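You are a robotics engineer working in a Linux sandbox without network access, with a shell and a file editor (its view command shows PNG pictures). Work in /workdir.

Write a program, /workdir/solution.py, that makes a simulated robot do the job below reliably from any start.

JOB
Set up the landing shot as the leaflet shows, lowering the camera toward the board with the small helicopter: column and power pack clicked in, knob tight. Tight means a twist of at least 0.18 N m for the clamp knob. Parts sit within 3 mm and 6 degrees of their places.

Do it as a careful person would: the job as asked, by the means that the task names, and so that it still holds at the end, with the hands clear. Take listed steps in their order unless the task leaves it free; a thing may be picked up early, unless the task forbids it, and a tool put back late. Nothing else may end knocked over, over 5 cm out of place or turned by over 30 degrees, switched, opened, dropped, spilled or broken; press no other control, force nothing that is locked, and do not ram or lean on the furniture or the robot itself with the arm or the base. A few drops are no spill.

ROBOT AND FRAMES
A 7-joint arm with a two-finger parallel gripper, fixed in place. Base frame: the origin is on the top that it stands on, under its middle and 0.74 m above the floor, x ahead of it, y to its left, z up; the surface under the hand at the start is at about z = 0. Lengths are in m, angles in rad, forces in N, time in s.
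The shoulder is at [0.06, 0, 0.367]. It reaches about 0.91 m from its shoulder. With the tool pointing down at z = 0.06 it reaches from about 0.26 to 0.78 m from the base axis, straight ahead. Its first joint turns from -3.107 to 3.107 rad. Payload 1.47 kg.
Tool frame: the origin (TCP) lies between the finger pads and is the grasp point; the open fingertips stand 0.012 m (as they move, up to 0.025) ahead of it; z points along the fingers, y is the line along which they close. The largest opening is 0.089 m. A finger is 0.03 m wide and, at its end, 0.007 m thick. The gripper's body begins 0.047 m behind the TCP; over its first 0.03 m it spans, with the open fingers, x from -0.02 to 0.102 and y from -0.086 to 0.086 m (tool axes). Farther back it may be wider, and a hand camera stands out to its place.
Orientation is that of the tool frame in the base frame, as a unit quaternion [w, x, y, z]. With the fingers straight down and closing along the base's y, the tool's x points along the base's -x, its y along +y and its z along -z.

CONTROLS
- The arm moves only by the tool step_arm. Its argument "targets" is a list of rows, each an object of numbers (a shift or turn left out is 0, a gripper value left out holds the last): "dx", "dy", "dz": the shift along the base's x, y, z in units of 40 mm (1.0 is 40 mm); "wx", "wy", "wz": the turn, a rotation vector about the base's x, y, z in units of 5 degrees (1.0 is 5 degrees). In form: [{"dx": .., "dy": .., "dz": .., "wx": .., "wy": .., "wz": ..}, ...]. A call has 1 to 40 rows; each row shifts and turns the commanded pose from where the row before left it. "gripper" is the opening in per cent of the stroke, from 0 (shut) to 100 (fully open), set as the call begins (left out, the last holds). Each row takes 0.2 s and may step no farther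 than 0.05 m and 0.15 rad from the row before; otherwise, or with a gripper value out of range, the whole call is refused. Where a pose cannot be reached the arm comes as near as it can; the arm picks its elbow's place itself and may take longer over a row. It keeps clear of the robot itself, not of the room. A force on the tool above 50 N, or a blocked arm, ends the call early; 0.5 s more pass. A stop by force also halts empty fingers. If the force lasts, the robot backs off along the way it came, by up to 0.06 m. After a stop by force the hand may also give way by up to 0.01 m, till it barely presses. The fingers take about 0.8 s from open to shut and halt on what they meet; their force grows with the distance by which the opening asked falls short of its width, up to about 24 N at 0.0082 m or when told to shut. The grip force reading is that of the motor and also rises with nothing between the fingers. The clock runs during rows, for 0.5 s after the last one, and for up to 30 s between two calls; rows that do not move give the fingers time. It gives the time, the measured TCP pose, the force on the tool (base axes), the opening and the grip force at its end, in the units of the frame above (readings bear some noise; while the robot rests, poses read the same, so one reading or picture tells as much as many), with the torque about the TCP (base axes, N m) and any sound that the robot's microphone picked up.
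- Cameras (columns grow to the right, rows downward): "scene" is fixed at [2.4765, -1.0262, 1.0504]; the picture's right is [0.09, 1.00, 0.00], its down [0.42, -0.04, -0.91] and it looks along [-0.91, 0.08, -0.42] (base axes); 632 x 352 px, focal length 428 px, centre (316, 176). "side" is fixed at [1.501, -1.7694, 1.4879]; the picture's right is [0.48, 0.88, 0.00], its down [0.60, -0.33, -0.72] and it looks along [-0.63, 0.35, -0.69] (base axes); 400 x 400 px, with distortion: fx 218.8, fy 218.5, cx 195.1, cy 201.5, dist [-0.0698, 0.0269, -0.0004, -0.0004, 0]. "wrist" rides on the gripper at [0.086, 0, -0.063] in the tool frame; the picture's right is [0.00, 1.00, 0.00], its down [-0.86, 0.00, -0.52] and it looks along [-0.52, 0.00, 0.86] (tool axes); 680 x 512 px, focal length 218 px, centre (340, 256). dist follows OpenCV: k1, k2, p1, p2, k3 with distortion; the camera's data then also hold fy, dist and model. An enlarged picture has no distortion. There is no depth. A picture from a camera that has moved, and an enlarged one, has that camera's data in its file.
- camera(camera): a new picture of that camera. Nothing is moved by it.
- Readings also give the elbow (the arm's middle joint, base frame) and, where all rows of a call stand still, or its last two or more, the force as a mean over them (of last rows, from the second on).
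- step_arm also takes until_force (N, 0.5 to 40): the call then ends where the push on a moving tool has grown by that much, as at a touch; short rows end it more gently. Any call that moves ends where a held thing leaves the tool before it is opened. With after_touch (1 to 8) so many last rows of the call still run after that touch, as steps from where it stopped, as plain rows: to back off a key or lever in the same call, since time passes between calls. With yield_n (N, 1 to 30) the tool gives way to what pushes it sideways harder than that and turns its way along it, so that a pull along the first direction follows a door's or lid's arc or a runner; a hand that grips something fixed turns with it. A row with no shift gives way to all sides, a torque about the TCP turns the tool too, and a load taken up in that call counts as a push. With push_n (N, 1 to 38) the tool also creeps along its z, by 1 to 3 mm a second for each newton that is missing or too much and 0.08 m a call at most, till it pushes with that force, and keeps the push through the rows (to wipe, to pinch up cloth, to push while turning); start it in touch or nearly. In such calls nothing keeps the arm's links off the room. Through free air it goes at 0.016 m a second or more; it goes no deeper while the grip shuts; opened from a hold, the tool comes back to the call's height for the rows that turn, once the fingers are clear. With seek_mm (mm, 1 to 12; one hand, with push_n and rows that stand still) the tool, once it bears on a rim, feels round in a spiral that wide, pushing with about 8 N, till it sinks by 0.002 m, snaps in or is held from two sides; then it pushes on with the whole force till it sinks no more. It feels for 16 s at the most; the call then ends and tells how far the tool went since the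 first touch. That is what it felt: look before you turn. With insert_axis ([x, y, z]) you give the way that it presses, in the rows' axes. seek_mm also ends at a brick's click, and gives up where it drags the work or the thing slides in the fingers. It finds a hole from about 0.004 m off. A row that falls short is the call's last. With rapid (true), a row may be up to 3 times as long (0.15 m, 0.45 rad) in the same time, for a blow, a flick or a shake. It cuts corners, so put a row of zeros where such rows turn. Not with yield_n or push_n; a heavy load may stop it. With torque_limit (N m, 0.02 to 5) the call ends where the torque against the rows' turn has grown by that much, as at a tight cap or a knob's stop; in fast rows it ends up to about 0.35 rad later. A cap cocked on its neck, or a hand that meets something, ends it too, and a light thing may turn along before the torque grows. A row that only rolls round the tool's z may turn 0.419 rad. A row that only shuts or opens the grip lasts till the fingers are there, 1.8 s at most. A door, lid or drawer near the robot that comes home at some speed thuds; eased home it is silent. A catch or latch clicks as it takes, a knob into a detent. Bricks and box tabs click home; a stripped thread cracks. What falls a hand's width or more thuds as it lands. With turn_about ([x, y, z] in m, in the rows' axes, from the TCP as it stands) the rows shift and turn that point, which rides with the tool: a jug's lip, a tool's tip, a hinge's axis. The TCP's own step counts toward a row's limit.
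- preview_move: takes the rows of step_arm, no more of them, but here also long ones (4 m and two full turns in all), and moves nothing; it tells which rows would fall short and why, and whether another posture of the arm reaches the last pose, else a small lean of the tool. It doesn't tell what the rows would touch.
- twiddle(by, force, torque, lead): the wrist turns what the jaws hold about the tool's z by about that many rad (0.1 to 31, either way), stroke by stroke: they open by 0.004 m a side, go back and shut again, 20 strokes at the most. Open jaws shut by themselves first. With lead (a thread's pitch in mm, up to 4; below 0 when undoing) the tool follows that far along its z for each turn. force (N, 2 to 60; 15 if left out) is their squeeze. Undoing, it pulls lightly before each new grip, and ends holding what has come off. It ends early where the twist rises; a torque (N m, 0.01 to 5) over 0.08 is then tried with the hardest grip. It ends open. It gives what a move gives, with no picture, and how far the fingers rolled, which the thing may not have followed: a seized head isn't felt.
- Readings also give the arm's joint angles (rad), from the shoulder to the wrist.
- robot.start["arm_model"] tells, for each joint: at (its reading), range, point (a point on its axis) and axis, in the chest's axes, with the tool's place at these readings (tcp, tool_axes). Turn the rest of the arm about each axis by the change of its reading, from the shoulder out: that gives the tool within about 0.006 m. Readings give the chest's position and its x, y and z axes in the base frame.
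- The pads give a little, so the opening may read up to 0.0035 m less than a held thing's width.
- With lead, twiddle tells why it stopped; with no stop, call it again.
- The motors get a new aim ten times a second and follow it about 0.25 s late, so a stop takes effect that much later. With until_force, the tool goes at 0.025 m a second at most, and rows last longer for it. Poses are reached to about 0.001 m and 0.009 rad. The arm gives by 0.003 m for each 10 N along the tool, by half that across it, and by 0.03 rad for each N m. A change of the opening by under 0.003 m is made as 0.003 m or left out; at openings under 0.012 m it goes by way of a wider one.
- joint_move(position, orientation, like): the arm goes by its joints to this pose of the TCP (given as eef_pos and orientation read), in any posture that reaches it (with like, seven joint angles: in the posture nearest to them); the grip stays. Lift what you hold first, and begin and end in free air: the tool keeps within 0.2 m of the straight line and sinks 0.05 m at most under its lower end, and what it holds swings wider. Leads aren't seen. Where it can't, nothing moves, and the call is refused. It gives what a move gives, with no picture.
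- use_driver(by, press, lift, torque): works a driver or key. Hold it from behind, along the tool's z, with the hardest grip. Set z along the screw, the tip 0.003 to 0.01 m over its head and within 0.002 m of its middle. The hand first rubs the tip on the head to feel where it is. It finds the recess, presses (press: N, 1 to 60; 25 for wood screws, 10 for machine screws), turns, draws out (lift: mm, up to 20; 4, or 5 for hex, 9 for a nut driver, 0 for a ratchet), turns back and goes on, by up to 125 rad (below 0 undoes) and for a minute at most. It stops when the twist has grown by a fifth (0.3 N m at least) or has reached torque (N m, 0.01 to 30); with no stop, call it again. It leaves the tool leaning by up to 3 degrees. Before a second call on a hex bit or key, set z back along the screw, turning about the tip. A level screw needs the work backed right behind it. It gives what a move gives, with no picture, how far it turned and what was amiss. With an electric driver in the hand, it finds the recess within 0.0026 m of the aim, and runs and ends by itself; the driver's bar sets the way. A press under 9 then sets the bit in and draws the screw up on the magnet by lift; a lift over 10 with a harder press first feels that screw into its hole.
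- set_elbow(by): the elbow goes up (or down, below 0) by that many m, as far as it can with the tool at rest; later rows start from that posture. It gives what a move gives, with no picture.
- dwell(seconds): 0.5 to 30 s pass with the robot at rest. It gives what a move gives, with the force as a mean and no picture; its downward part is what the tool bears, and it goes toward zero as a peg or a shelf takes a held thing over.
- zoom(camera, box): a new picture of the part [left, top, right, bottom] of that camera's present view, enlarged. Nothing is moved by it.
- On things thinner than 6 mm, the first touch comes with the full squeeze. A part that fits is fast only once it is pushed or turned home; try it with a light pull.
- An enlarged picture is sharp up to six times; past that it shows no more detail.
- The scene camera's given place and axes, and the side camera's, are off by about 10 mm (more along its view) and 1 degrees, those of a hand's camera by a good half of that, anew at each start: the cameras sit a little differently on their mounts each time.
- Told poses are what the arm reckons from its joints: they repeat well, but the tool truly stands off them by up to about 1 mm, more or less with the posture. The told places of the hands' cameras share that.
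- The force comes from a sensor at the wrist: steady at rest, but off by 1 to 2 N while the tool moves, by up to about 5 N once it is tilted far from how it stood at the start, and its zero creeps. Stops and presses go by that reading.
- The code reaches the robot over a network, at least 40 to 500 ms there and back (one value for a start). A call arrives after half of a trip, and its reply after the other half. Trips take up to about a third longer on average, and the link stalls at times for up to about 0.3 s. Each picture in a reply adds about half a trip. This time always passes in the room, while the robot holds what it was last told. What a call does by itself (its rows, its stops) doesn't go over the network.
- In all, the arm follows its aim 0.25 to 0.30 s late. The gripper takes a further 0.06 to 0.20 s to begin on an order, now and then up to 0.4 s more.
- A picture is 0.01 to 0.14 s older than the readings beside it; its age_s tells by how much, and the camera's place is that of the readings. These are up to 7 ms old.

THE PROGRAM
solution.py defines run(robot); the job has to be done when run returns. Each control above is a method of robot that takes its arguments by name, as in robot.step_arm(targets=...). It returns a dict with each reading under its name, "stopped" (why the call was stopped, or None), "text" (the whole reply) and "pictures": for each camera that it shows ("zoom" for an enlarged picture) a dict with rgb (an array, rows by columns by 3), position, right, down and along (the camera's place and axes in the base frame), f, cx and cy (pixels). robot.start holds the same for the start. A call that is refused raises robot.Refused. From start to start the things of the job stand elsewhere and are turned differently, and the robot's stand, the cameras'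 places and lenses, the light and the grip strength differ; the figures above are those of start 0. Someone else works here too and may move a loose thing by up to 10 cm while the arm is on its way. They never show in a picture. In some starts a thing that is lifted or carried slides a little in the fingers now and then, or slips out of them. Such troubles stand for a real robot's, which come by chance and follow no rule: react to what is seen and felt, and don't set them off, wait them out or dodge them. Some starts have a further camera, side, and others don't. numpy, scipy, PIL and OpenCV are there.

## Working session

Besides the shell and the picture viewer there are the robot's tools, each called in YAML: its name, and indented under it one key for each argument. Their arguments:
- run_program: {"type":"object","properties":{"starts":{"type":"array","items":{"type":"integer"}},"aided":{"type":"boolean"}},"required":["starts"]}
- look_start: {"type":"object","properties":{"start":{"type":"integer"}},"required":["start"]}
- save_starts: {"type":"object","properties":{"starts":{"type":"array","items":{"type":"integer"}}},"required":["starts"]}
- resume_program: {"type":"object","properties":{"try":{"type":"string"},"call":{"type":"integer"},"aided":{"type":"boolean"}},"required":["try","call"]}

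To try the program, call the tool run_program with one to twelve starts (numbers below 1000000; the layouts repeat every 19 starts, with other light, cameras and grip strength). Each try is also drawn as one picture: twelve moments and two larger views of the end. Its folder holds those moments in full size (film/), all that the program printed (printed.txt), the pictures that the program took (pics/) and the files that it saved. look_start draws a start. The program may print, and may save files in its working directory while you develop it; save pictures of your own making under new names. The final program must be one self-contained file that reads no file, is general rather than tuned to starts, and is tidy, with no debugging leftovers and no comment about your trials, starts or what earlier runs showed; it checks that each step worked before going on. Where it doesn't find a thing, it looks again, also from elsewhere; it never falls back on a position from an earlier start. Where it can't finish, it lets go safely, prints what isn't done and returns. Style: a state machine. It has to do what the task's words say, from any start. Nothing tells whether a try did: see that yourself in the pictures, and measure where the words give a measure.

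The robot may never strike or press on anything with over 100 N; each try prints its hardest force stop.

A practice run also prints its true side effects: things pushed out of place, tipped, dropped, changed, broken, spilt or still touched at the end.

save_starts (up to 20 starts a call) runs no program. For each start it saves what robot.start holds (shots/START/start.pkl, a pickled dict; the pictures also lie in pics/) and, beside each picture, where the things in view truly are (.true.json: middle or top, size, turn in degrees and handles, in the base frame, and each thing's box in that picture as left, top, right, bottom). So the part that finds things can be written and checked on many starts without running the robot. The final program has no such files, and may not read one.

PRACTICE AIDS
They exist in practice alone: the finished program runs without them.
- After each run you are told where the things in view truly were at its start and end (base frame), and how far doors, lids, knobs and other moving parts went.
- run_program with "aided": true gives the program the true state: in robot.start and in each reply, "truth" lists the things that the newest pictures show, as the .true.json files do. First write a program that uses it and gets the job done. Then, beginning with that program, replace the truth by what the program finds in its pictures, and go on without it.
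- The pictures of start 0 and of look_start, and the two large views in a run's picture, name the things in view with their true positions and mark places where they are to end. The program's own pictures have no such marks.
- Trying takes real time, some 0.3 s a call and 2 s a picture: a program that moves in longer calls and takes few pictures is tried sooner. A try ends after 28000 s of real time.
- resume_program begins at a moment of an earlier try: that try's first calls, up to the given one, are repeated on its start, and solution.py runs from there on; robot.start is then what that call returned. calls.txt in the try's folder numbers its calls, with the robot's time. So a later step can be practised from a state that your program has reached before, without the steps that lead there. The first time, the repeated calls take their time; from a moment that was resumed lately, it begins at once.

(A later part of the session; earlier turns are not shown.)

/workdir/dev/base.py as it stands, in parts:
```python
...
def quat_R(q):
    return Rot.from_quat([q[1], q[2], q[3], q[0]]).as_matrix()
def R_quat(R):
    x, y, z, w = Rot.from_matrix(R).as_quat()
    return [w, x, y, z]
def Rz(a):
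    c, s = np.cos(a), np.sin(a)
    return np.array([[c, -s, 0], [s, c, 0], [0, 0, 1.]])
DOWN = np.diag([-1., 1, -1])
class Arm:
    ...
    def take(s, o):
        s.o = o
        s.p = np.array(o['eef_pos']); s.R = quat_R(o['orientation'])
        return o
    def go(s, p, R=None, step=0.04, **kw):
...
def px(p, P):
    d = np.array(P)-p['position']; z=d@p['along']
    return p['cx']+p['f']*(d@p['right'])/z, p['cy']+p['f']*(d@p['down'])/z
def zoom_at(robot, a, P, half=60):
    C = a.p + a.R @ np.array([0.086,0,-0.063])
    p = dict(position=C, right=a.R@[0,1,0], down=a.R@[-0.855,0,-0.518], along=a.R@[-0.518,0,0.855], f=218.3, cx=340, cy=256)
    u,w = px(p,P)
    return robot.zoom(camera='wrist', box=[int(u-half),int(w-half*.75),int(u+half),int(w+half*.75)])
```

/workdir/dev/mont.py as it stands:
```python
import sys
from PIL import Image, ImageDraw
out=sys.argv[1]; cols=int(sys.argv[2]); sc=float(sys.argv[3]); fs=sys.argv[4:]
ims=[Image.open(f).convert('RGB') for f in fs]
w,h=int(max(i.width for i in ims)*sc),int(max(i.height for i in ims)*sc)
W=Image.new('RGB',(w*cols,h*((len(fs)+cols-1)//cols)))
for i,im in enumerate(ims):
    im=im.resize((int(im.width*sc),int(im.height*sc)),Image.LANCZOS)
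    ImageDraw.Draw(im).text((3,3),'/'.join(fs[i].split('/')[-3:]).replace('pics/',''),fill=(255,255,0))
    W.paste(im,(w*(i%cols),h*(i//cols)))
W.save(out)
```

```bash
cd /workdir; python3 -c "
import pickle,json,glob,numpy as np
exec(open('dev/base.py').read())
np.set_printoptions(precision=4,suppress=True,linewidth=200)
for s in list(range(19))+[19,20,35,38,54,1000,1001]:
    d=pickle.load(open(f'shots/{s}/start.pkl','rb'))
    R=quat_R(d['orientation']);p=np.array(d['eef_pos']);w=d['pictures']['wrist']
    T={}
    for f in glob.glob(f'shots/{s}/pics/*.true.json'):
        for t in json.load(open(f))['things']: T[t['name']]=t
    m=d['arm_model'];P=np.array(m['point'])
    print(s,s%19,R.T@(w['position']-p),R.T@w['along'],R.T@w['right'],w['f'],w['cx'],w['cy'],list(d['pictures'])[2:],T['column']['centre'],T['column']['yaw'],T['column']['tilt'],P[0],d['chest position'],np.linalg.norm(np.array(m['tcp'])-P[6]).round(4))
"
```

```text
0 0 [ 0.0867  0.001  -0.063 ] [-0.5184  0.002   0.8551] [ 0.002   1.     -0.0011] 218.3 340.0 256.0 ['side'] [0.238, 0.257, 0.015] -33.0 94 [0.06 0.   0.  ] [0.0001, 0.0001, 0.3669] 0.1498
1 1 [ 0.0864  0.0006 -0.063 ] [-0.5179 -0.0016  0.8555] [-0.0011  1.      0.0012] 218.3 340.0 256.0 ['side'] [0.098, 0.536, 0.015] 54.0 94 [0.06 0.   0.  ] [0.0003, 0.0, 0.3671] 0.1498
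2 2 [ 0.0862 -0.0008 -0.0631] [-0.516  -0.0003  0.8566] [0.0001 1.     0.0003] 218.3 340.0 256.0 ['side'] [0.264, -0.235, 0.015] 73.0 94 [0.06 0.   0.  ] [0.0002, 0.0, 0.3671] 0.1498
3 3 [ 0.0852  0.0005 -0.0629] [-0.5164 -0.0011  0.8563] [0.0001 1.     0.0014] 218.3 340.0 256.0 ['side'] [0.111, 0.277, 0.015] -157.0 94 [0.06 0.   0.  ] [-0.0001, 0.0001, 0.367] 0.1498
4 4 [ 0.0871  0.0006 -0.0632] [-0.517   0.0007  0.856 ] [ 0.0007  1.     -0.0004] 218.3 340.0 256.0 ['side'] [0.198, 0.28, 0.015] 10.0 94 [0.06 0.   0.  ] [0.0, -0.0, 0.3671] 0.1498
5 5 [ 0.0863  0.001  -0.0629] [-0.5169 -0.0007  0.8561] [-0.0006  1.      0.0005] 218.3 340.0 256.0 ['side'] [0.373, 0.128, 0.015] -164.0 94 [0.06 0.   0.  ] [0.0, 0.0, 0.3671] 0.1498
6 6 [ 0.0864 -0.0008 -0.0628] [-0.5187 -0.0011  0.855 ] [-0.0003  1.      0.0011] 218.3 340.0 256.0 ['side'] [0.456, 0.062, 0.015] 4.0 94 [0.06 0.   0.  ] [0.0, 0.0001, 0.367] 0.1498
7 7 [ 0.0854 -0.0005 -0.0626] [-0.5165 -0.0008  0.8563] [0.0004 1.     0.0013] 218.3 340.0 256.0 ['side'] [0.328, 0.422, 0.015] 9.0 94 [0.06 0.   0.  ] [-0.0001, 0.0, 0.367] 0.1498
8 8 [ 0.0857  0.0006 -0.0627] [-0.5183  0.0005  0.8553] [ 0.0007  1.     -0.0002] 218.3 340.0 256.0 ['side'] [0.414, 0.075, 0.015] -178.0 94 [0.06 0.   0.  ] [0.0, 0.0002, 0.3669] 0.1498
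9 9 [ 0.0858  0.0007 -0.0629] [-0.516   0.0003  0.8566] [-0.001  1.    -0.001] 218.3 340.0 256.0 ['side'] [0.414, 0.359, 0.015] 141.0 94 [0.06 0.   0.  ] [0.0001, 0.0, 0.3669] 0.1498
10 10 [ 0.0865 -0.0006 -0.063 ] [-0.5159  0.0019  0.8567] [ 0.001   1.     -0.0016] 218.3 340.0 256.0 ['side'] [0.308, 0.245, 0.015] -94.0 94 [0.06 0.   0.  ] [-0.0003, 0.0, 0.3671] 0.1498
11 11 [ 0.0866  0.0003 -0.063 ] [-0.5171  0.0006  0.856 ] [-0.0001  1.     -0.0008] 218.3 340.0 256.0 ['side'] [0.621, -0.207, 0.015] 101.0 94 [0.06 0.   0.  ] [-0.0002, -0.0001, 0.3669] 0.1498
12 12 [ 0.0854  0.0004 -0.063 ] [-0.5147 -0.0007  0.8575] [-0.0005  1.      0.0005] 218.3 340.0 256.0 ['side'] [0.754, -0.289, 0.015] 103.0 94 [0.06 0.   0.  ] [-0.0, 0.0, 0.3669] 0.1498
13 13 [ 0.086  -0.0008 -0.063 ] [-0.5169  0.0004  0.8561] [0.0008 1.     0.    ] 218.3 340.0 256.0 ['side'] [0.107, 0.336, 0.015] -17.0 94 [0.06 0.   0.  ] [-0.0001, 0.0, 0.3671] 0.1498
14 14 [ 0.0855 -0.0011 -0.0629] [-0.5165  0.0004  0.8563] [0.0017 1.     0.0005] 218.3 340.0 256.0 ['side'] [0.302, 0.004, 0.015] -100.0 94 [0.06 0.   0.  ] [-0.0001, 0.0002, 0.3672] 0.1498
15 15 [ 0.0838  0.0007 -0.0597] [-0.5171 -0.0013  0.8559] [-0.001  1.     0.001] 218.3 340.0 256.0 ['side'] [0.231, 0.389, 0.015] -134.0 94 [0.06 0.   0.  ] [-0.0001, 0.0001, 0.367] 0.1498
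16 16 [ 0.0857  0.0004 -0.0631] [-0.5167 -0.0006  0.8562] [-0.0003  1.      0.0005] 218.3 340.0 256.0 ['side'] [0.656, 0.247, 0.086] -151.0 0 [0.06 0.   0.  ] [-0.0, -0.0002, 0.3672] 0.1498
17 17 [ 0.0858  0.0004 -0.063 ] [-0.519  -0.0005  0.8548] [0.0007 1.     0.0009] 218.3 340.0 256.0 ['side'] [0.291, 0.312, 0.015] 16.0 94 [0.06 0.   0.  ] [-0.0001, 0.0001, 0.3671] 0.1498
18 18 [ 0.086  -0.0005 -0.0629] [-0.5156 -0.0014  0.8568] [-0.001   1.      0.0011] 218.3 340.0 256.0 ['side'] [0.147, 0.343, 0.015] -88.0 94 [0.06 0.   0.  ] [0.0001, 0.0, 0.3669] 0.1498
19 0 [ 0.0865  0.0009 -0.0631] [-0.5168 -0.0012  0.8561] [-0.0014  1.      0.0006] 218.3 340.0 256.0 ['side'] [0.238, 0.257, 0.015] -33.0 94 [0.06 0.   0.  ] [-0.0001, -0.0, 0.3668] 0.1498
20 1 [ 0.0867 -0.0003 -0.0631] [-0.5167 -0.0021  0.8562] [-0.0022  1.      0.0012] 218.3 340.0 256.0 ['side'] [0.098, 0.536, 0.015] 54.0 94 [0.06 0.   0.  ] [-0.0001, 0.0001, 0.367] 0.1498
35 16 [ 0.0867 -0.0001 -0.0629] [-0.5171  0.0004  0.8559] [ 0.0002  1.     -0.0003] 218.3 340.0 256.0 ['side'] [0.656, 0.247, 0.086] -151.0 0 [0.06 0.   0.  ] [-0.0002, -0.0001, 0.3671] 0.1498
38 0 [ 0.0867 -0.0006 -0.0628] [-0.5174  0.0007  0.8557] [ 0.0001  1.     -0.0007] 218.3 340.0 256.0 ['side'] [0.238, 0.257, 0.015] -33.0 94 [0.06 0.   0.  ] [0.0, 0.0001, 0.3669] 0.1498
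54 16 [ 0.0863  0.001  -0.0628] [-0.5169 -0.0014  0.8561] [0.0002 1.     0.0018] 218.3 340.0 256.0 ['side'] [0.656, 0.247, 0.086] -151.0 0 [0.06 0.   0.  ] [-0.0001, 0.0001, 0.367] 0.1498
1000 12 [ 0.0891  0.0003 -0.0606] [-0.518   0.0011  0.8554] [ 0.0015  1.     -0.0005] 218.3 340.0 256.0 ['side'] [0.754, -0.289, 0.015] 103.0 94 [0.06 0.   0.  ] [-0.0, 0.0, 0.3668] 0.1498
1001 13 [ 0.0851 -0.0001 -0.0629] [-0.5172  0.0008  0.8559] [0.0019 1.     0.0002] 218.3 340.0 256.0 ['side'] [0.107, 0.336, 0.015] -17.0 94 [0.06 0.   0.  ] [0.0002, -0.0, 0.367] 0.1498
```

```bash
cd /workdir; cat > dev/kin.py <<'EOF'

# ---------------------------------------------------------------- kinematics
def skew(a):
    return np.array([[0, -a[2], a[1]], [a[2], 0, -a[0]], [-a[1], a[0], 0.]])


class Kinematics:
    """Batched forward and inverse kinematics from the robot's own arm model."""

    def __init__(self, start):
        m = start['arm_model']
        chest = np.array(start['chest position'])
        self.at = np.array(m['at'])
        self.lo, self.hi = np.array(m['range']).T
        self.point = np.array(m['point']) + chest
        self.axis = np.array([np.array(a) / np.linalg.norm(a) for a in m['axis']])
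        self.tcp = np.array(m['tcp']) + chest
        u, _, vt = np.linalg.svd(np.array(m['tool_axes']).T)
        self.tool = u @ vt
        self.K = np.array([skew(a) for a in self.axis])
        self.K2 = self.K @ self.K

    def forward(self, q):
        """Tool position and rotation, joint points and joint axes for rows of joint angles."""
        d = np.atleast_2d(q) - self.at
        n = len(d)
        R, t = np.broadcast_to(np.eye(3), (n, 3, 3)), np.zeros((n, 3))
        points, axes = np.empty((n, 7, 3)), np.empty((n, 7, 3))
        s, c = np.sin(d), 1 - np.cos(d)
        for j in range(7):
            points[:, j] = R @ self.point[j] + t
            axes[:, j] = R @ self.axis[j]
            R = R @ (np.eye(3) + s[:, j, None, None] * self.K[j] + c[:, j, None, None] * self.K2[j])
            t = points[:, j] - R @ self.point[j]
        return R @ self.tcp + t, R @ self.tool, points, axes

    def inverse(self, p, R, q, rounds=30, margin=0.04, rest=None):
        """Damped least squares from the seeds q; gives the angles and which rows reached their pose."""
        q = np.array(np.atleast_2d(q), float)
        lo, hi = self.lo + margin, self.hi - margin
        for k in range(rounds + 1):
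            pos, rot, points, axes = self.forward(q)
            e = np.concatenate([p - pos, 0.3 * Rot.from_matrix(R @ rot.transpose(0, 2, 1)).as_rotvec()], 1)
            size = np.linalg.norm(e, axis=1)
            if k == rounds or (size.max() < 1e-4 and rest is None):
                break
            J = np.concatenate([np.cross(axes, pos[:, None] - points), 0.3 * axes], 2).transpose(0, 2, 1)
            e *= np.minimum(1, 0.15 / (size + 1e-9))[:, None]
            pull = np.zeros_like(q) if rest is None or k > rounds - 6 else 0.15 * (rest - q)
            free = np.ones_like(q)
            for _ in range(2):
                Jf = J * free[:, None]
                A = Jf @ Jf.transpose(0, 2, 1) + (1e-5 + 0.02 * np.minimum(size, 0.1))[:, None, None] * np.eye(6)
                want = e - (Jf @ (pull * free)[..., None])[..., 0]
                dq = (Jf.transpose(0, 2, 1) @ np.linalg.solve(A, want[..., None]))[..., 0] + pull * free
                free = free * ~(((q <= lo) & (dq < 0)) | ((q >= hi) & (dq > 0)))
            q = np.clip(q + dq, lo, hi)
        return q, size < 5e-4
EOF
python3 -c "
exec(open('dev/base.py').read());exec(open('dev/kin.py').read())
np.set_printoptions(precision=4,suppress=True,linewidth=200)
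for s in (0,3,4,5):
    d=pickle.load(open(f'shots/{s}/start.pkl','rb'))
    K=Kinematics(d)
    p,R,P,A=K.forward(np.zeros(7)); print(p,R[0].ravel(),P[0].ravel(),A[0].ravel(),sep='\n')
    print(K.forward([-0.3, 0.496, 0.38, 2.281, 1.534, 1.393, -2.744])[:2], K.forward([1.325, -0.527, -1.192, 3.063, -1.07, 0.565, -2.356])[:2])
"
```

```text
[[-0.0407  0.0001  1.2492]]
[-1.     -0.0001  0.0001  0.0001 -1.      0.      0.0001  0.      1.    ]
[ 0.0601  0.0001  0.3669  0.0601  0.0001  0.3669  0.0601  0.0001  0.6599  0.1126  0.0001  0.6599  0.0352  0.0001  1.0024  0.0352  0.0001  1.0024 -0.0407  0.0001  1.0994]
[ 0.      0.      1.      0.0001  1.      0.     -0.0001 -0.      1.      0.0002  1.      0.      0.     -0.      1.      0.0001  1.     -0.0001  0.0001  0.      1.    ]
(array([[0.4697, 0.2698, 0.2492]]), array([[[ 0.0025,  1.    , -0.003 ],
        [ 0.0008,  0.003 ,  1.    ],
        [ 1.    , -0.0025, -0.0008]]])) (array([[0.2463, 0.1034, 0.1123]]), array([[[-0.9218, -0.3877, -0.004 ],
        [-0.3877,  0.9218, -0.0034],
        [ 0.005 , -0.0016, -1.    ]]]))
[[-0.0411  0.0002  1.2493]]
[-1.     -0.      0.0001  0.     -1.      0.0001  0.0001  0.0001  1.    ]
[ 0.0599  0.0001  0.367   0.0599  0.0001  0.367   0.0599  0.0001  0.66    0.1124  0.0001  0.66    0.0349  0.0002  1.0025  0.0349  0.0002  1.0025 -0.0412  0.0002  1.0995]
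[ 0.      0.      1.      0.      1.      0.      0.0001  0.0001  1.      0.0001  1.     -0.      0.0001  0.      1.      0.0001  1.     -0.0001  0.0001  0.0001  1.    ]
(array([[0.4695, 0.2699, 0.2493]]), array([[[ 0.0026,  1.    , -0.0032],
        [ 0.0008,  0.0032,  1.    ],
        [ 1.    , -0.0026, -0.0008]]])) (array([[0.2462, 0.1034, 0.1124]]), array([[[-0.9218, -0.3877, -0.0037],
        [-0.3877,  0.9218, -0.0035],
        [ 0.0048, -0.0018, -1.    ]]]))
[[-0.0408 -0.      1.2496]]
[-1.     -0.0001  0.0001  0.0001 -1.      0.      0.0001  0.      1.    ]
[ 0.06    0.      0.3671  0.06    0.      0.3671  0.06   -0.      0.6601  0.1125 -0.      0.6602  0.0351  0.      1.0027  0.0351  0.      1.0027 -0.0409 -0.      1.0998]
[ 0.      0.      1.     -0.      1.      0.      0.0001  0.      1.     -0.      1.     -0.      0.0001 -0.      1.      0.      1.      0.      0.0001  0.      1.    ]
(array([[0.4696, 0.2699, 0.2494]]), array([[[ 0.0025,  1.    , -0.0032],
        [ 0.0009,  0.0032,  1.    ],
        [ 1.    , -0.0025, -0.0009]]])) (array([[0.2463, 0.1033, 0.1125]]), array([[[-0.9217, -0.388 , -0.0038],
        [-0.388 ,  0.9217, -0.0035],
        [ 0.0049, -0.0018, -1.    ]]]))
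[[-0.0408  0.      1.2494]]
[-1.  0.  0. -0. -1. -0.  0. -0.  1.]
[ 0.06    0.      0.3671  0.06    0.      0.3671  0.06    0.      0.6601  0.1125 -0.      0.6601  0.0351  0.      1.0027  0.0351  0.      1.0027 -0.0408  0.      1.0996]
[ 0.      0.      1.     -0.      1.      0.     -0.0001  0.      1.     -0.0001  1.     -0.     -0.      0.      1.     -0.      1.      0.      0.     -0.      1.    ]
(array([[0.4696, 0.2697, 0.2495]]), array([[[ 0.0024,  1.    , -0.0034],
        [ 0.0008,  0.0034,  1.    ],
        [ 1.    , -0.0024, -0.0008]]])) (array([[0.2463, 0.1032, 0.1125]]), array([[[-0.9217, -0.3879, -0.0037],
        [-0.3879,  0.9217, -0.0035],
        [ 0.0048, -0.0018, -1.    ]]]))
```

```bash
cd /workdir; cat > dev/devutil.py <<'EOF'
CAM_P = np.array([0.086, 0, -0.063])
_s, _c = 0.5171, 0.8559
CAM_R = np.column_stack([[0, 1., 0], [-_c, 0, -_s], [-_s, 0, _c]])
REST = np.array([0, 0, 0, 2.1, 0, 1.0, 0])
rng = np.random.default_rng(0)
def view_pose(P, az, el, dist, pitch=0.25, roll=0):
    """camera looks at P, horizontal viewing direction az, el below horizon; target is pitch rad above the axis; picture down = forward (inverted) unless roll=pi"""
    d = np.array([np.cos(az)*np.cos(el), np.sin(az)*np.cos(el), -np.sin(el)])
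    right = np.array([-np.sin(az), np.cos(az), 0]) * (1 if roll == 0 else -1)
    down = np.cross(d, right)
    C = np.column_stack([right, down, d]) @ Rot.from_rotvec([-pitch, 0, 0]).as_matrix()
    R = C @ CAM_R.T
    return np.array(P) - d * dist - R @ CAM_P, R
def visit(robot, a, K, p, R, safe=0.3):
    q0 = np.array(a.o['joint angles'])
    seeds = np.r_[[q0], REST + rng.normal(size=(40, 7)) * [1, .5, 1, .5, 1.2, .7, 2]]
    q, ok = K.inverse(p, R, np.clip(seeds, K.lo + .1, K.hi - .1), 50, margin=0.1)
    P = K.forward(q)[2]
    ok &= (P[:, 3, 2] > 0.35) & (P[:, 4, 2] > 0.1)
    if not ok.any():
        return False
    cost = np.abs(q - q0) @ [1, 1, 1, 1, .6, .6, .3] + np.abs(q - REST) @ [0, .3, .6, 0, .3, 0, 0] + 1e3 * ~ok
    q = q[np.argmin(cost)]
    try:
        if a.p[2] < safe:
            a.go([a.p[0], a.p[1], safe])
        up = np.array([p[0], p[1], max(p[2], safe)])
        qu, oku = K.inverse(up, R, q, 30)
        if not oku[0]:
            return False
        a.take(robot.joint_move(position=list(up), orientation=R_quat(R), like=list(qu[0])))
        if up[2] > p[2] + 0.002:
            a.take(robot.joint_move(position=list(p), orientation=R_quat(R), like=list(q)))
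    except robot.Refused as e:
        print('refused', e)
        return False
    return True
def hand_pts(p, R):
    pts = [[x, y, z] for x in (-.016, .016) for y in (-.06, .06) for z in (.012,)] + [[x, y, z] for x in (-.04, .105) for y in (-.086, .086) for z in (-.047, -.1)] + [[x, y, z] for x in (-.05, .05) for y in (-.05, .05) for z in (-.2, -.3)]
    return np.array(pts) @ R.T + p
def leaf_clear(pts, leaf, m=0.03):
    c = np.array(leaf['centre']); L = (pts - c) @ Rz(np.radians(leaf['yaw']))
    return not np.any((np.abs(L) < np.array(leaf['size']) / 2 + m).all(1))
def keep(o, a, name, extra=None):
    for k, p in o['pictures'].items():
        p = dict(p); p['tool'] = (a.p, a.R); p['q'] = a.o['joint angles']; p['width'] = a.o['width']; p['truth'] = o.get('truth'); p['extra'] = extra
        p['png'] = cv2.imencode('.png', p.pop('rgb'))[1]
        pickle.dump(p, open(f'{name}.pkl', 'wb'))
EOF
cat > dev/e1.py <<'EOF'
def run(robot):
    a = Arm(robot); K = Kinematics(robot.start)
    T = {t['name']:t for t in robot.start['truth']}
    sc = robot.start['pictures']['scene']
    def scz(P, half=53):
        u,w = px(sc,P)
        u = np.clip(u,half,632-half); w=np.clip(w,half*.56,352-half*.56)
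        return robot.zoom(camera='scene', box=[int(u-half),int(w-half*.56),int(u+half),int(w+half*.56)])
    d = sc['position'][:2]-[0.3,0.3]; az=np.arctan2(d[1],d[0])
    print(az)
    for k,(yaw,g) in enumerate([(az,100),(az+np.pi/2,100),(az+np.pi,100),(az+np.pi,40)]):
        R = Rz(yaw)@DOWN
        print(visit(robot,a,K,np.array([0.3,0.45,0.35]),R))
        a.take(robot.step_arm(targets=[{}]*5,gripper=g))
        keep(scz(a.p+[0,0,0.05]),a,f'g{k}')
        keep(scz(a.p+[0,0,0.2],80),a,f'h{k}')
    keep(scz([0.06,0,0.15],100),a,'b0')
    for k,(azz,el) in enumerate([(np.pi,1.0),(-2.2,0.8)]):
        p,R = view_pose([0.1,0,0.03],azz,el,0.4,roll=np.pi)
        print(visit(robot,a,K,p,R))
        keep(robot.camera(camera='wrist'),a,f'b{k+1}')
EOF
cat dev/base.py dev/kin.py dev/devutil.py dev/e1.py > solution.py
```

```text
(no output)
```

run_program:
  starts: [11]
  aided: true

```text
start 11: the program ran to its end; ended at 29 s after 24 calls; force stops 0; side effects: none; picture: runs/007_start11/film.png
truly, at the start (base frame, m): black boulder middle [0.616, -0.357, 0.015], turned 174.0 degrees; white boulder middle [0.733, -0.293, 0.015], turned 169.0 degrees; small helicopter middle [0.55, -0.454, 0.035], turned 67.0 degrees; camera bracket middle [0.236, -0.164, 0.009], turned -127.0 degrees; ring lamp middle [0.407, 0.01, 0.017], turned 83.0 degrees; descent camera middle [0.306, -0.081, 0.038], turned -45.0 degrees; column middle [0.621, -0.207, 0.015], turned 101.0 degrees; clamp knob middle [0.196, -0.232, 0.009], turned -145.0 degrees; power pack middle [0.461, -0.124, 0.01], turned 112.0 degrees; camera rig leaflet middle [0.259, -0.49, 0.133], turned 135.0 degrees
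truly, at the end (base frame, m): black boulder middle [0.616, -0.357, 0.015], turned 174.0 degrees; white boulder middle [0.733, -0.293, 0.015], turned 169.0 degrees; small helicopter middle [0.55, -0.454, 0.035], turned 67.0 degrees; camera bracket middle [0.236, -0.164, 0.009], turned -127.0 degrees; ring lamp middle [0.407, 0.01, 0.017], turned 83.0 degrees; descent camera middle [0.306, -0.081, 0.038], turned -45.0 degrees; column middle [0.621, -0.207, 0.015], turned 101.0 degrees; clamp knob middle [0.196, -0.232, 0.009], turned -145.0 degrees; power pack middle [0.461, -0.124, 0.01], turned 112.0 degrees
1.8238683224607426
True
True
True
True
True
True
```

```bash
cd /workdir; ls runs/007_start11 runs/007_start11/pics; python3 dev/mont.py pics/m.png 3 0.95 $(ls runs/007_start11/pics/*zoom.png | sed -n '1p;2p;3p;5p;7p;9p') $(ls runs/007_start11/pics/*wrist.png | tail -2)
```

```text
runs/007_start11:
b0.pkl
b1.pkl
b2.pkl
calls.txt
film
film.png
g0.pkl
g1.pkl
g2.pkl
g3.pkl
h0.pkl
h1.pkl
h2.pkl
h3.pkl
pics
printed.txt
solution.py

runs/007_start11/pics:
000_scene.json
000_scene.png
000_side.json
000_side.png
000_wrist.json
000_wrist.png
003_zoom.json
003_zoom.png
004_zoom.json
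004_zoom.png
008_zoom.json
008_zoom.png
009_zoom.json
009_zoom.png
013_zoom.json
013_zoom.png
014_zoom.json
014_zoom.png
018_zoom.json
018_zoom.png
019_zoom.json
019_zoom.png
020_zoom.json
020_zoom.png
024_wrist.json
024_wrist.png
028_wrist.json
028_wrist.png
```

View /workdir/pics/m.png

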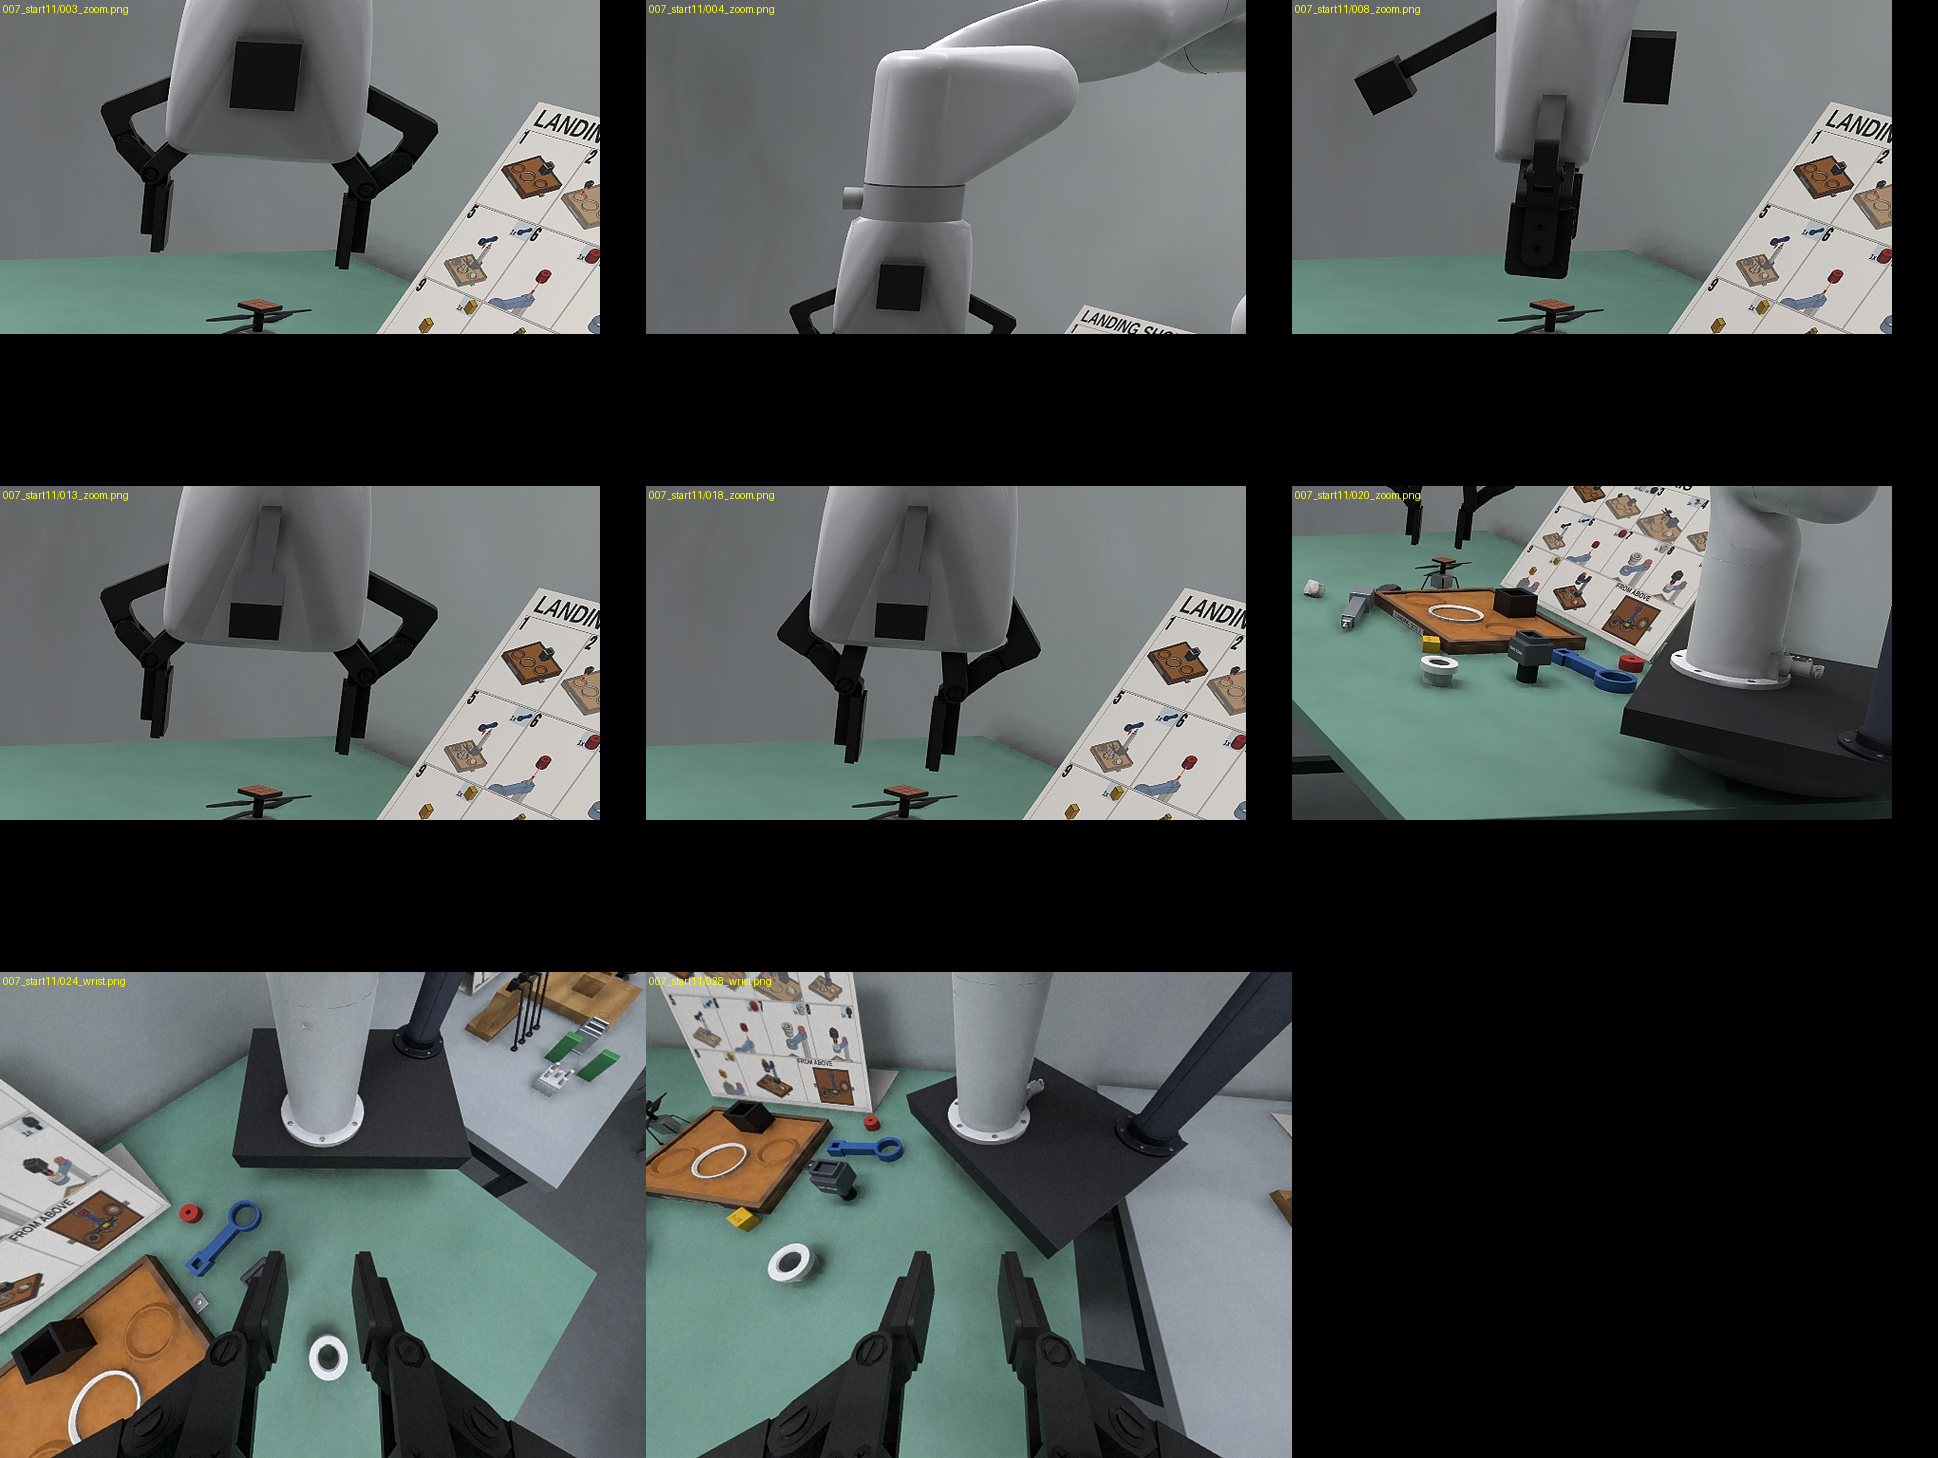

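```bash
cd /workdir; cat > dev/ld.py <<'EOF'
import pickle, cv2, numpy as np
np.set_printoptions(precision=4,suppress=True,linewidth=200)
def ld(f):
    p=pickle.load(open(f,'rb')); p['rgb']=cv2.imdecode(p['png'],1); return p
def hit(p,u,v,z):
    d=p['along']+p['right']*(u-p['cx'])/p['f']+p['down']*(v-p['cy'])/p['f']
    return p['position']+d*(z-p['position'][2])/d[2]
def show(name,rgb): cv2.imwrite(name,np.ascontiguousarray(rgb[...,::-1]))
EOF
python3 -c "
exec(open('dev/ld.py').read())
p=ld('runs/007_start11/b1.pkl')
for u,v in [(232,1156),(470,1158),(253,1029),(440,1029),(322,1145),(281,1112),(364,1112),(418,1042)]: print(hit(p,u/.95,(v-972)/.95,0.1))
print(hit(p,240/.95,(1167-972)/.95,0.07))
p=ld('runs/007_start11/b2.pkl')
for u,v in [(907,1096),(1057,1248),(1187,1145),(1150,1128)]: print(hit(p,(u-646)/.95,(v-972)/.95,0.1))
"
cat > dev/e1.py <<'EOF'
def run(robot):
    a = Arm(robot); K = Kinematics(robot.start)
    T = {t['name']:t for t in robot.start['truth']}
    leaf = T['camera rig leaflet']
    def shoot(name,P,az,el,dist,size,roll=0):
        for r in (roll, np.pi-roll):
            p,R = view_pose(P,az,el,dist,roll=r,pitch=0.15)
            pts = hand_pts(p,R)
            if pts[:,2].min()<0.085 or not leaf_clear(pts,leaf): continue
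            if np.hypot(*p[:2])<0.25: continue
            if visit(robot,a,K,p,R):
                half=max(57,int(218*size/dist*0.8))
                o = zoom_at(robot,a,P,half) if half<200 else robot.camera(camera='wrist')
                keep(o,a,name); print(name,'ok'); return True
        print(name,'no'); return False
    B = np.array([0.47,0.315,0.02])
    k=0
    for az,el,dist in [(0,1.5,.3),(1.57,1.3,.3),(3.14,1.4,.3),(1.57,.8,.3),(0,.9,.3),(0.8,1.1,.35),(2.4,1.1,.35)]:
        shoot(f'board_{k}',B,az,el,dist,0.22); k+=1
    for n in ['small helicopter','column','camera bracket','clamp knob','ring lamp','descent camera','power pack','black boulder','white boulder']:
        P=np.array(T[n]['centre']); az0=np.arctan2(P[1],P[0]); size=max(T[n]['size'])
        k=0
        for az,el,dist in [(0,1.5,.18),(0,.9,.2),(1.57,.6,.25),(-1.57,.6,.25),(3.14,.7,.25),(0,.5,.3)]:
            shoot(f"{n.split()[0 if 'boul' in n else 1 if ' ' in n else 0]}_{k}",P,az0+az,el,dist,size); k+=1
EOF
cat dev/base.py dev/kin.py dev/devutil.py dev/e1.py > solution.py
```

```text
[ 0.1333 -0.1356  0.1   ]
[0.1366 0.22   0.1   ]
[-0.1516 -0.1343  0.1   ]
[-0.1521  0.2266  0.1   ]
[ 0.1137 -0.0009  0.1   ]
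[ 0.0502 -0.0675  0.1   ]
[0.0501 0.0672 0.1   ]
[-0.1155  0.1788  0.1   ]
[ 0.1338 -0.1349  0.07  ]
[ 0.134  -0.1388  0.1   ]
[0.1363 0.2168 0.1   ]
[-0.1425  0.2207  0.1   ]
[-0.1343  0.1671  0.1   ]
```

run_program:
  starts: [4]
  aided: true

```text
start 4: the program ran to its end; ended at 229 s after 132 calls; force stops 0; side effects: none; picture: runs/008_start4/film.png
truly, at the start (base frame, m): black boulder middle [0.25, 0.105, 0.015], turned 46.0 degrees; white boulder middle [0.171, 0.1, 0.015], turned 83.0 degrees; small helicopter middle [0.287, 0.378, 0.035], turned -77.0 degrees; camera bracket middle [0.723, 0.335, 0.009], turned 92.0 degrees; ring lamp middle [0.722, 0.232, 0.017], turned 58.0 degrees; descent camera middle [0.659, 0.07, 0.038], turned -177.0 degrees; column middle [0.198, 0.28, 0.015], turned 10.0 degrees; clamp knob middle [0.65, 0.138, 0.009], turned -96.0 degrees; power pack middle [0.731, 0.412, 0.01], turned -174.0 degrees; camera rig leaflet middle [0.47, 0.564, 0.133], turned 0.0 degrees
truly, at the end (base frame, m): black boulder middle [0.25, 0.105, 0.015], turned 46.0 degrees; white boulder middle [0.171, 0.1, 0.015], turned 83.0 degrees; small helicopter middle [0.287, 0.378, 0.035], turned -77.0 degrees; camera bracket middle [0.723, 0.335, 0.009], turned 92.0 degrees; ring lamp middle [0.722, 0.232, 0.017], turned 58.0 degrees; descent camera middle [0.659, 0.07, 0.038], turned -177.0 degrees; column middle [0.198, 0.28, 0.015], turned 10.0 degrees; clamp knob middle [0.65, 0.138, 0.009], turned -96.0 degrees; power pack middle [0.731, 0.412, 0.01], turned -174.0 degrees
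board_0 ok
board_1 ok
board_2 ok
board_3 ok
board_4 ok
board_5 ok
board_6 ok
helicopter_0 ok
helicopter_1 ok
helicopter_2 ok
helicopter_3 no
helicopter_4 no
helicopter_5 ok
column_0 no
column_1 ok
column_2 ok
column_3 ok
column_4 no
column_5 no
bracket_0 no
bracket_1 ok
bracket_2 no
bracket_3 no
bracket_4 no
bracket_5 ok
knob_0 no
knob_1 ok
knob_2 ok
knob_3 ok
knob_4 no
knob_5 ok
lamp_0 no
lamp_1 ok
lamp_2 no
lamp_3 no
lamp_4 no
lamp_5 ok
camera_0 ok
camera_1 ok
camera_2 ok
camera_3 ok
camera_4 no
camera_5 ok
pack_0 no
pack_1 no
pack_2 no
pack_3 no
pack_4 no
pack_5 ok
black_0 ok
black_1 no
black_2 ok
black_3 ok
black_4 ok
black_5 no
white_0 no
white_1 no
white_2 no
white_3 no
white_4 ok
white_5 no
```

```bash
cd /workdir; python3 - <<'EOF'
s=open('dev/e1.py').read()
s=s.replace("B = np.array([0.47,0.315,0.02])","B = np.array([0.29,0.45,0.02])")
s=s.replace("[(0,1.5,.3),(1.57,1.3,.3),(3.14,1.4,.3),(1.57,.8,.3),(0,.9,.3),(0.8,1.1,.35),(2.4,1.1,.35)]","[(0,1.4,.3),(1.57,1.3,.3),(-1.57,1.4,.3),(0,.6,.3),(1,.9,.3)]")
s=s.replace("['small helicopter','column','camera bracket','clamp knob','ring lamp','descent camera','power pack','black boulder','white boulder']","['column','camera bracket','ring lamp','descent camera','power pack','white boulder']")
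open('dev/e1.py','w').write(s)
EOF
cat dev/base.py dev/kin.py dev/devutil.py dev/e1.py > solution.py; cat > dev/pm.py <<'EOF'
import sys
exec(open('/workdir/dev/ld.py').read())
cols=int(sys.argv[1]); sc=float(sys.argv[2]); ims=[]
for f in sys.argv[3:]:
    im=cv2.resize(ld(f)['rgb'],None,fx=sc,fy=sc,interpolation=cv2.INTER_AREA)
    cv2.putText(im,f.split('/')[-1][:-4],(3,14),0,.5,(255,255,0),1); ims.append(im)
while len(ims)%cols: ims.append(ims[0]*0)
show('/workdir/pics/m.png',np.vstack([np.hstack(ims[i:i+cols]) for i in range(0,len(ims),cols)]))
EOF
python3 dev/pm.py 3 0.9 runs/008_start4/{helicopter_[0125],column_[13],knob_[15],camera_[025],pack_5}.pkl
```

```text
(no output)
```

View /workdir/pics/m.png

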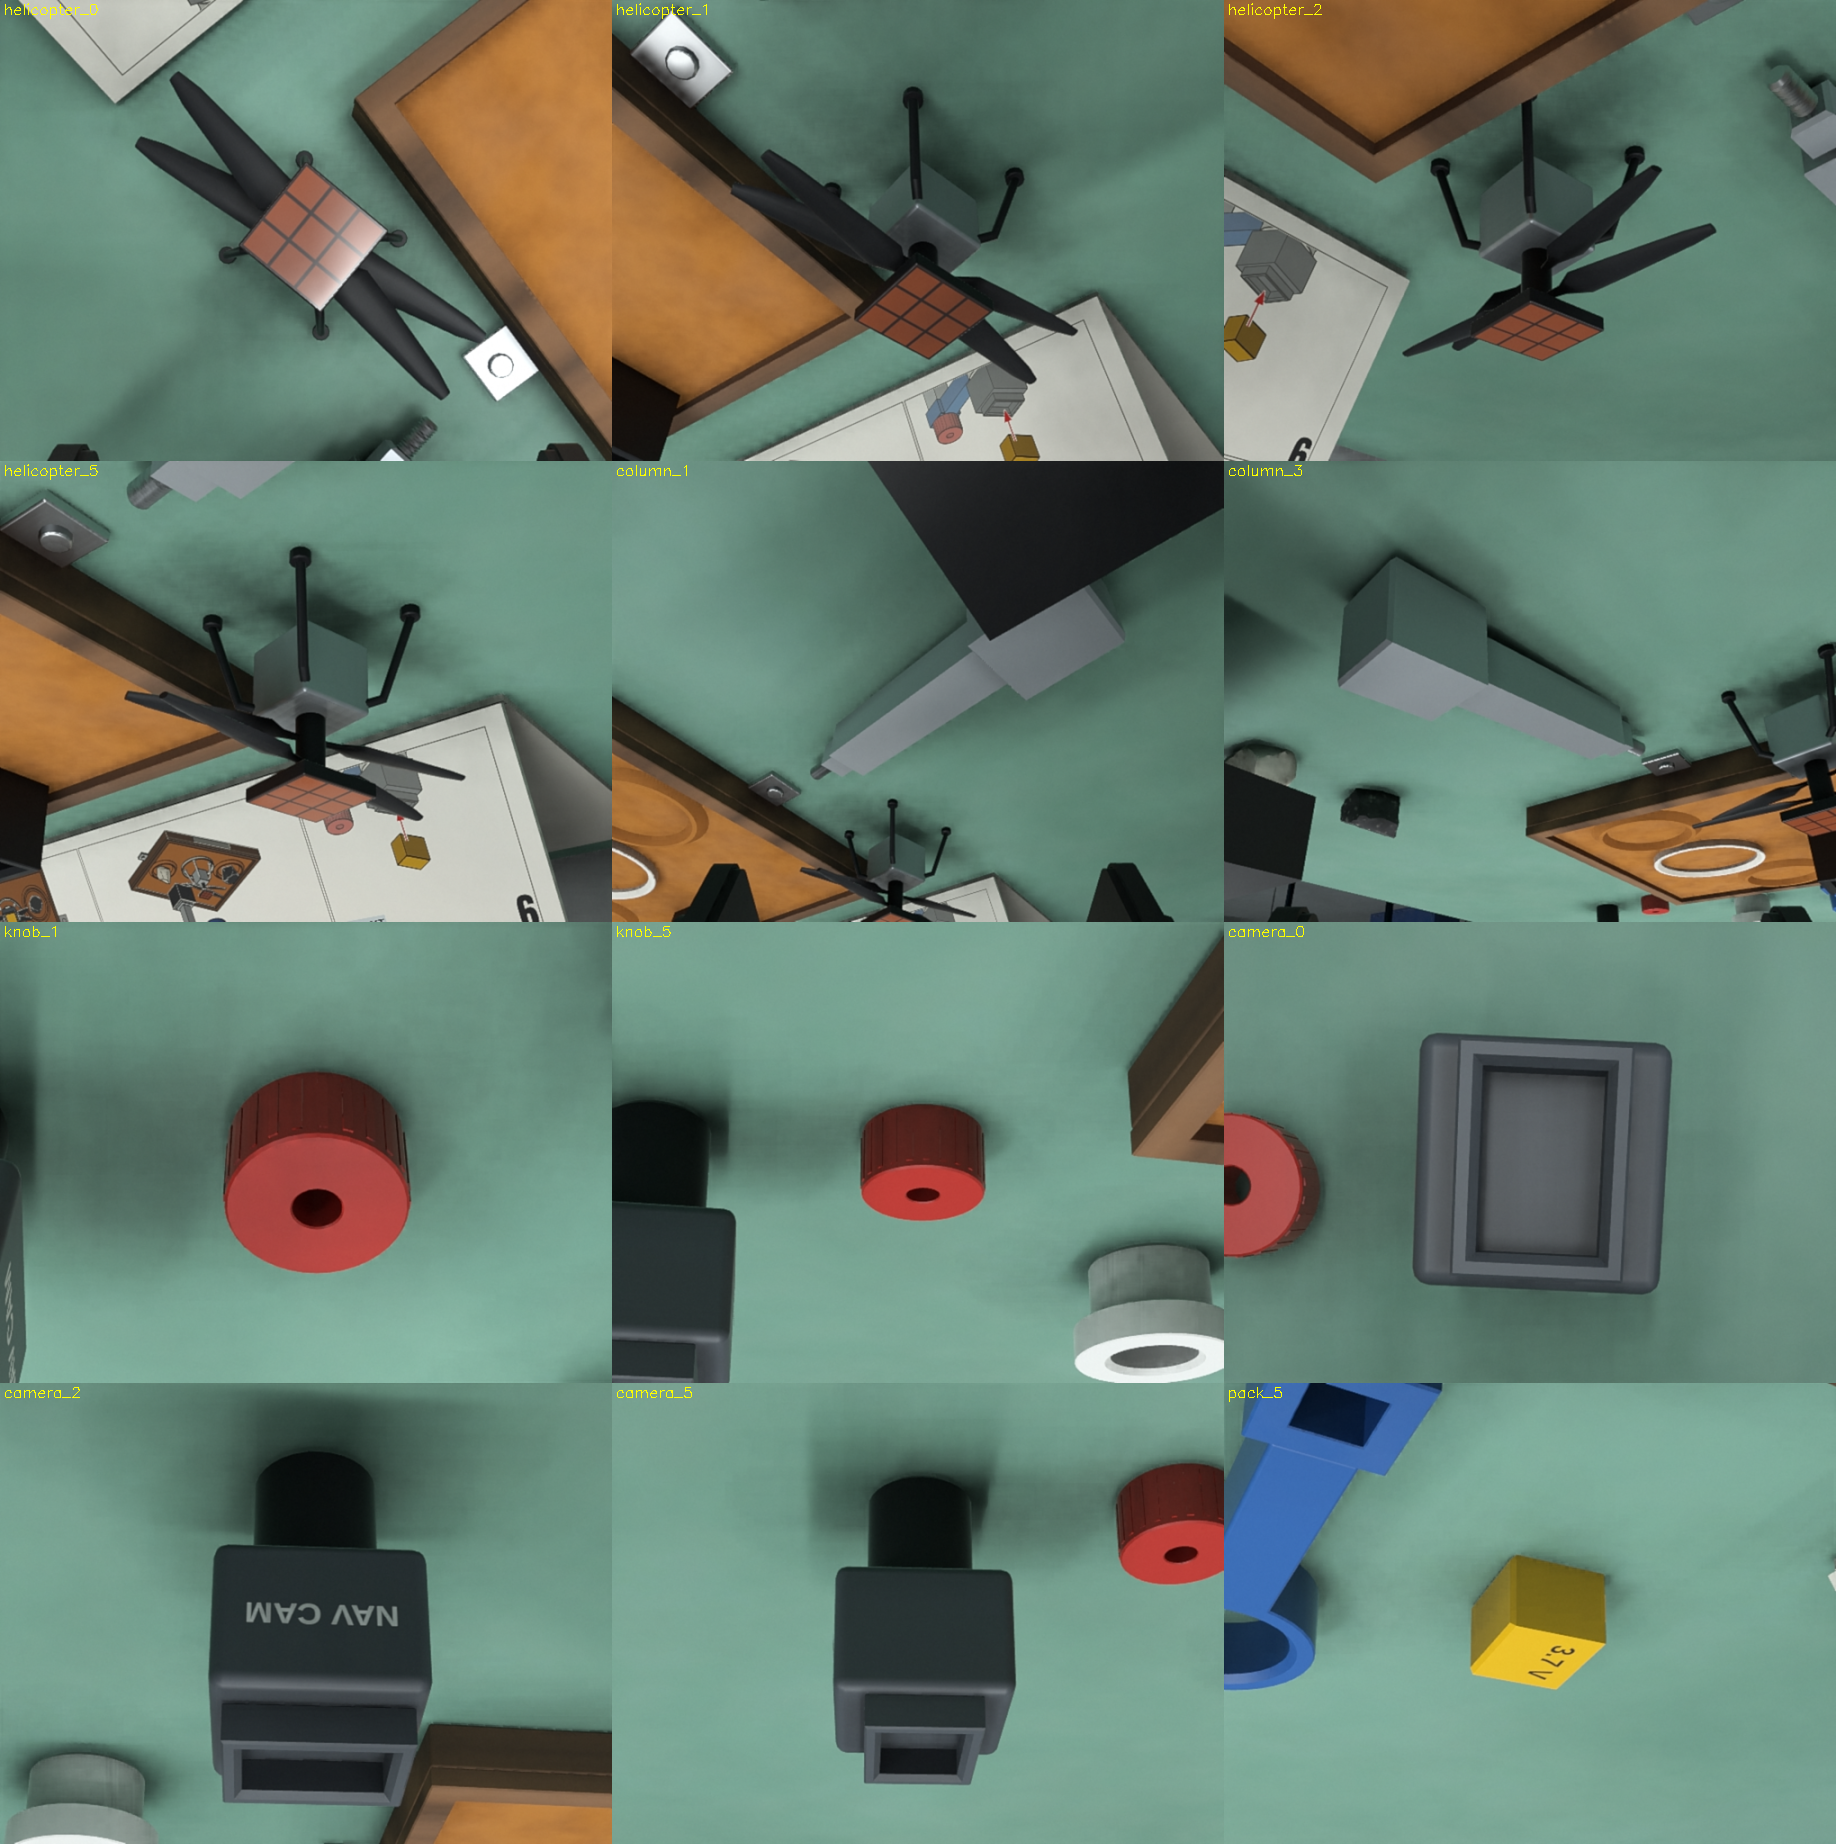

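run_program:
  starts: [1]
  aided: true

```text
start 1: the program ran to its end; ended at 185 s after 109 calls; force stops 0; side effects: none; picture: runs/009_start1/film.png
truly, at the start (base frame, m): black boulder middle [0.238, 0.651, 0.015], turned -82.0 degrees; white boulder middle [0.068, 0.678, 0.015], turned -50.0 degrees; small helicopter middle [0.314, 0.625, 0.035], turned 100.0 degrees; camera bracket middle [0.365, 0.145, 0.009], turned -6.0 degrees; ring lamp middle [0.271, 0.205, 0.017], turned -102.0 degrees; descent camera middle [0.089, 0.302, 0.038], turned -51.0 degrees; column middle [0.098, 0.536, 0.015], turned 54.0 degrees; power pack middle [0.477, 0.21, 0.01], turned -63.0 degrees; camera rig leaflet middle [0.542, 0.511, 0.133], turned -97.0 degrees
truly, at the end (base frame, m): black boulder middle [0.238, 0.651, 0.015], turned -82.0 degrees; white boulder middle [0.068, 0.678, 0.015], turned -50.0 degrees; small helicopter middle [0.314, 0.625, 0.035], turned 100.0 degrees; camera bracket middle [0.365, 0.145, 0.009], turned -6.0 degrees; ring lamp middle [0.271, 0.205, 0.017], turned -102.0 degrees; descent camera middle [0.089, 0.302, 0.038], turned -51.0 degrees; column middle [0.098, 0.536, 0.015], turned 54.0 degrees
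board_0 ok
board_1 ok
board_2 ok
board_3 ok
board_4 ok
column_0 ok
column_1 ok
column_2 ok
column_3 ok
column_4 no
column_5 ok
bracket_0 ok
bracket_1 ok
bracket_2 ok
bracket_3 no
bracket_4 no
bracket_5 no
lamp_0 ok
lamp_1 ok
lamp_2 ok
lamp_3 ok
lamp_4 ok
lamp_5 no
camera_0 ok
camera_1 ok
camera_2 ok
refused it found no way there; nothing moved
camera_3 no
camera_4 ok
camera_5 no
pack_0 no
pack_1 no
pack_2 ok
pack_3 no
pack_4 no
pack_5 ok
white_0 no
white_1 ok
white_2 ok
white_3 no
white_4 no
white_5 ok
```

```bash
cd /workdir; python3 dev/pm.py 3 0.9 runs/009_start1/{board_[023],column_[02],bracket_[01],lamp_[02]}.pkl
```

```text
(no output)
```

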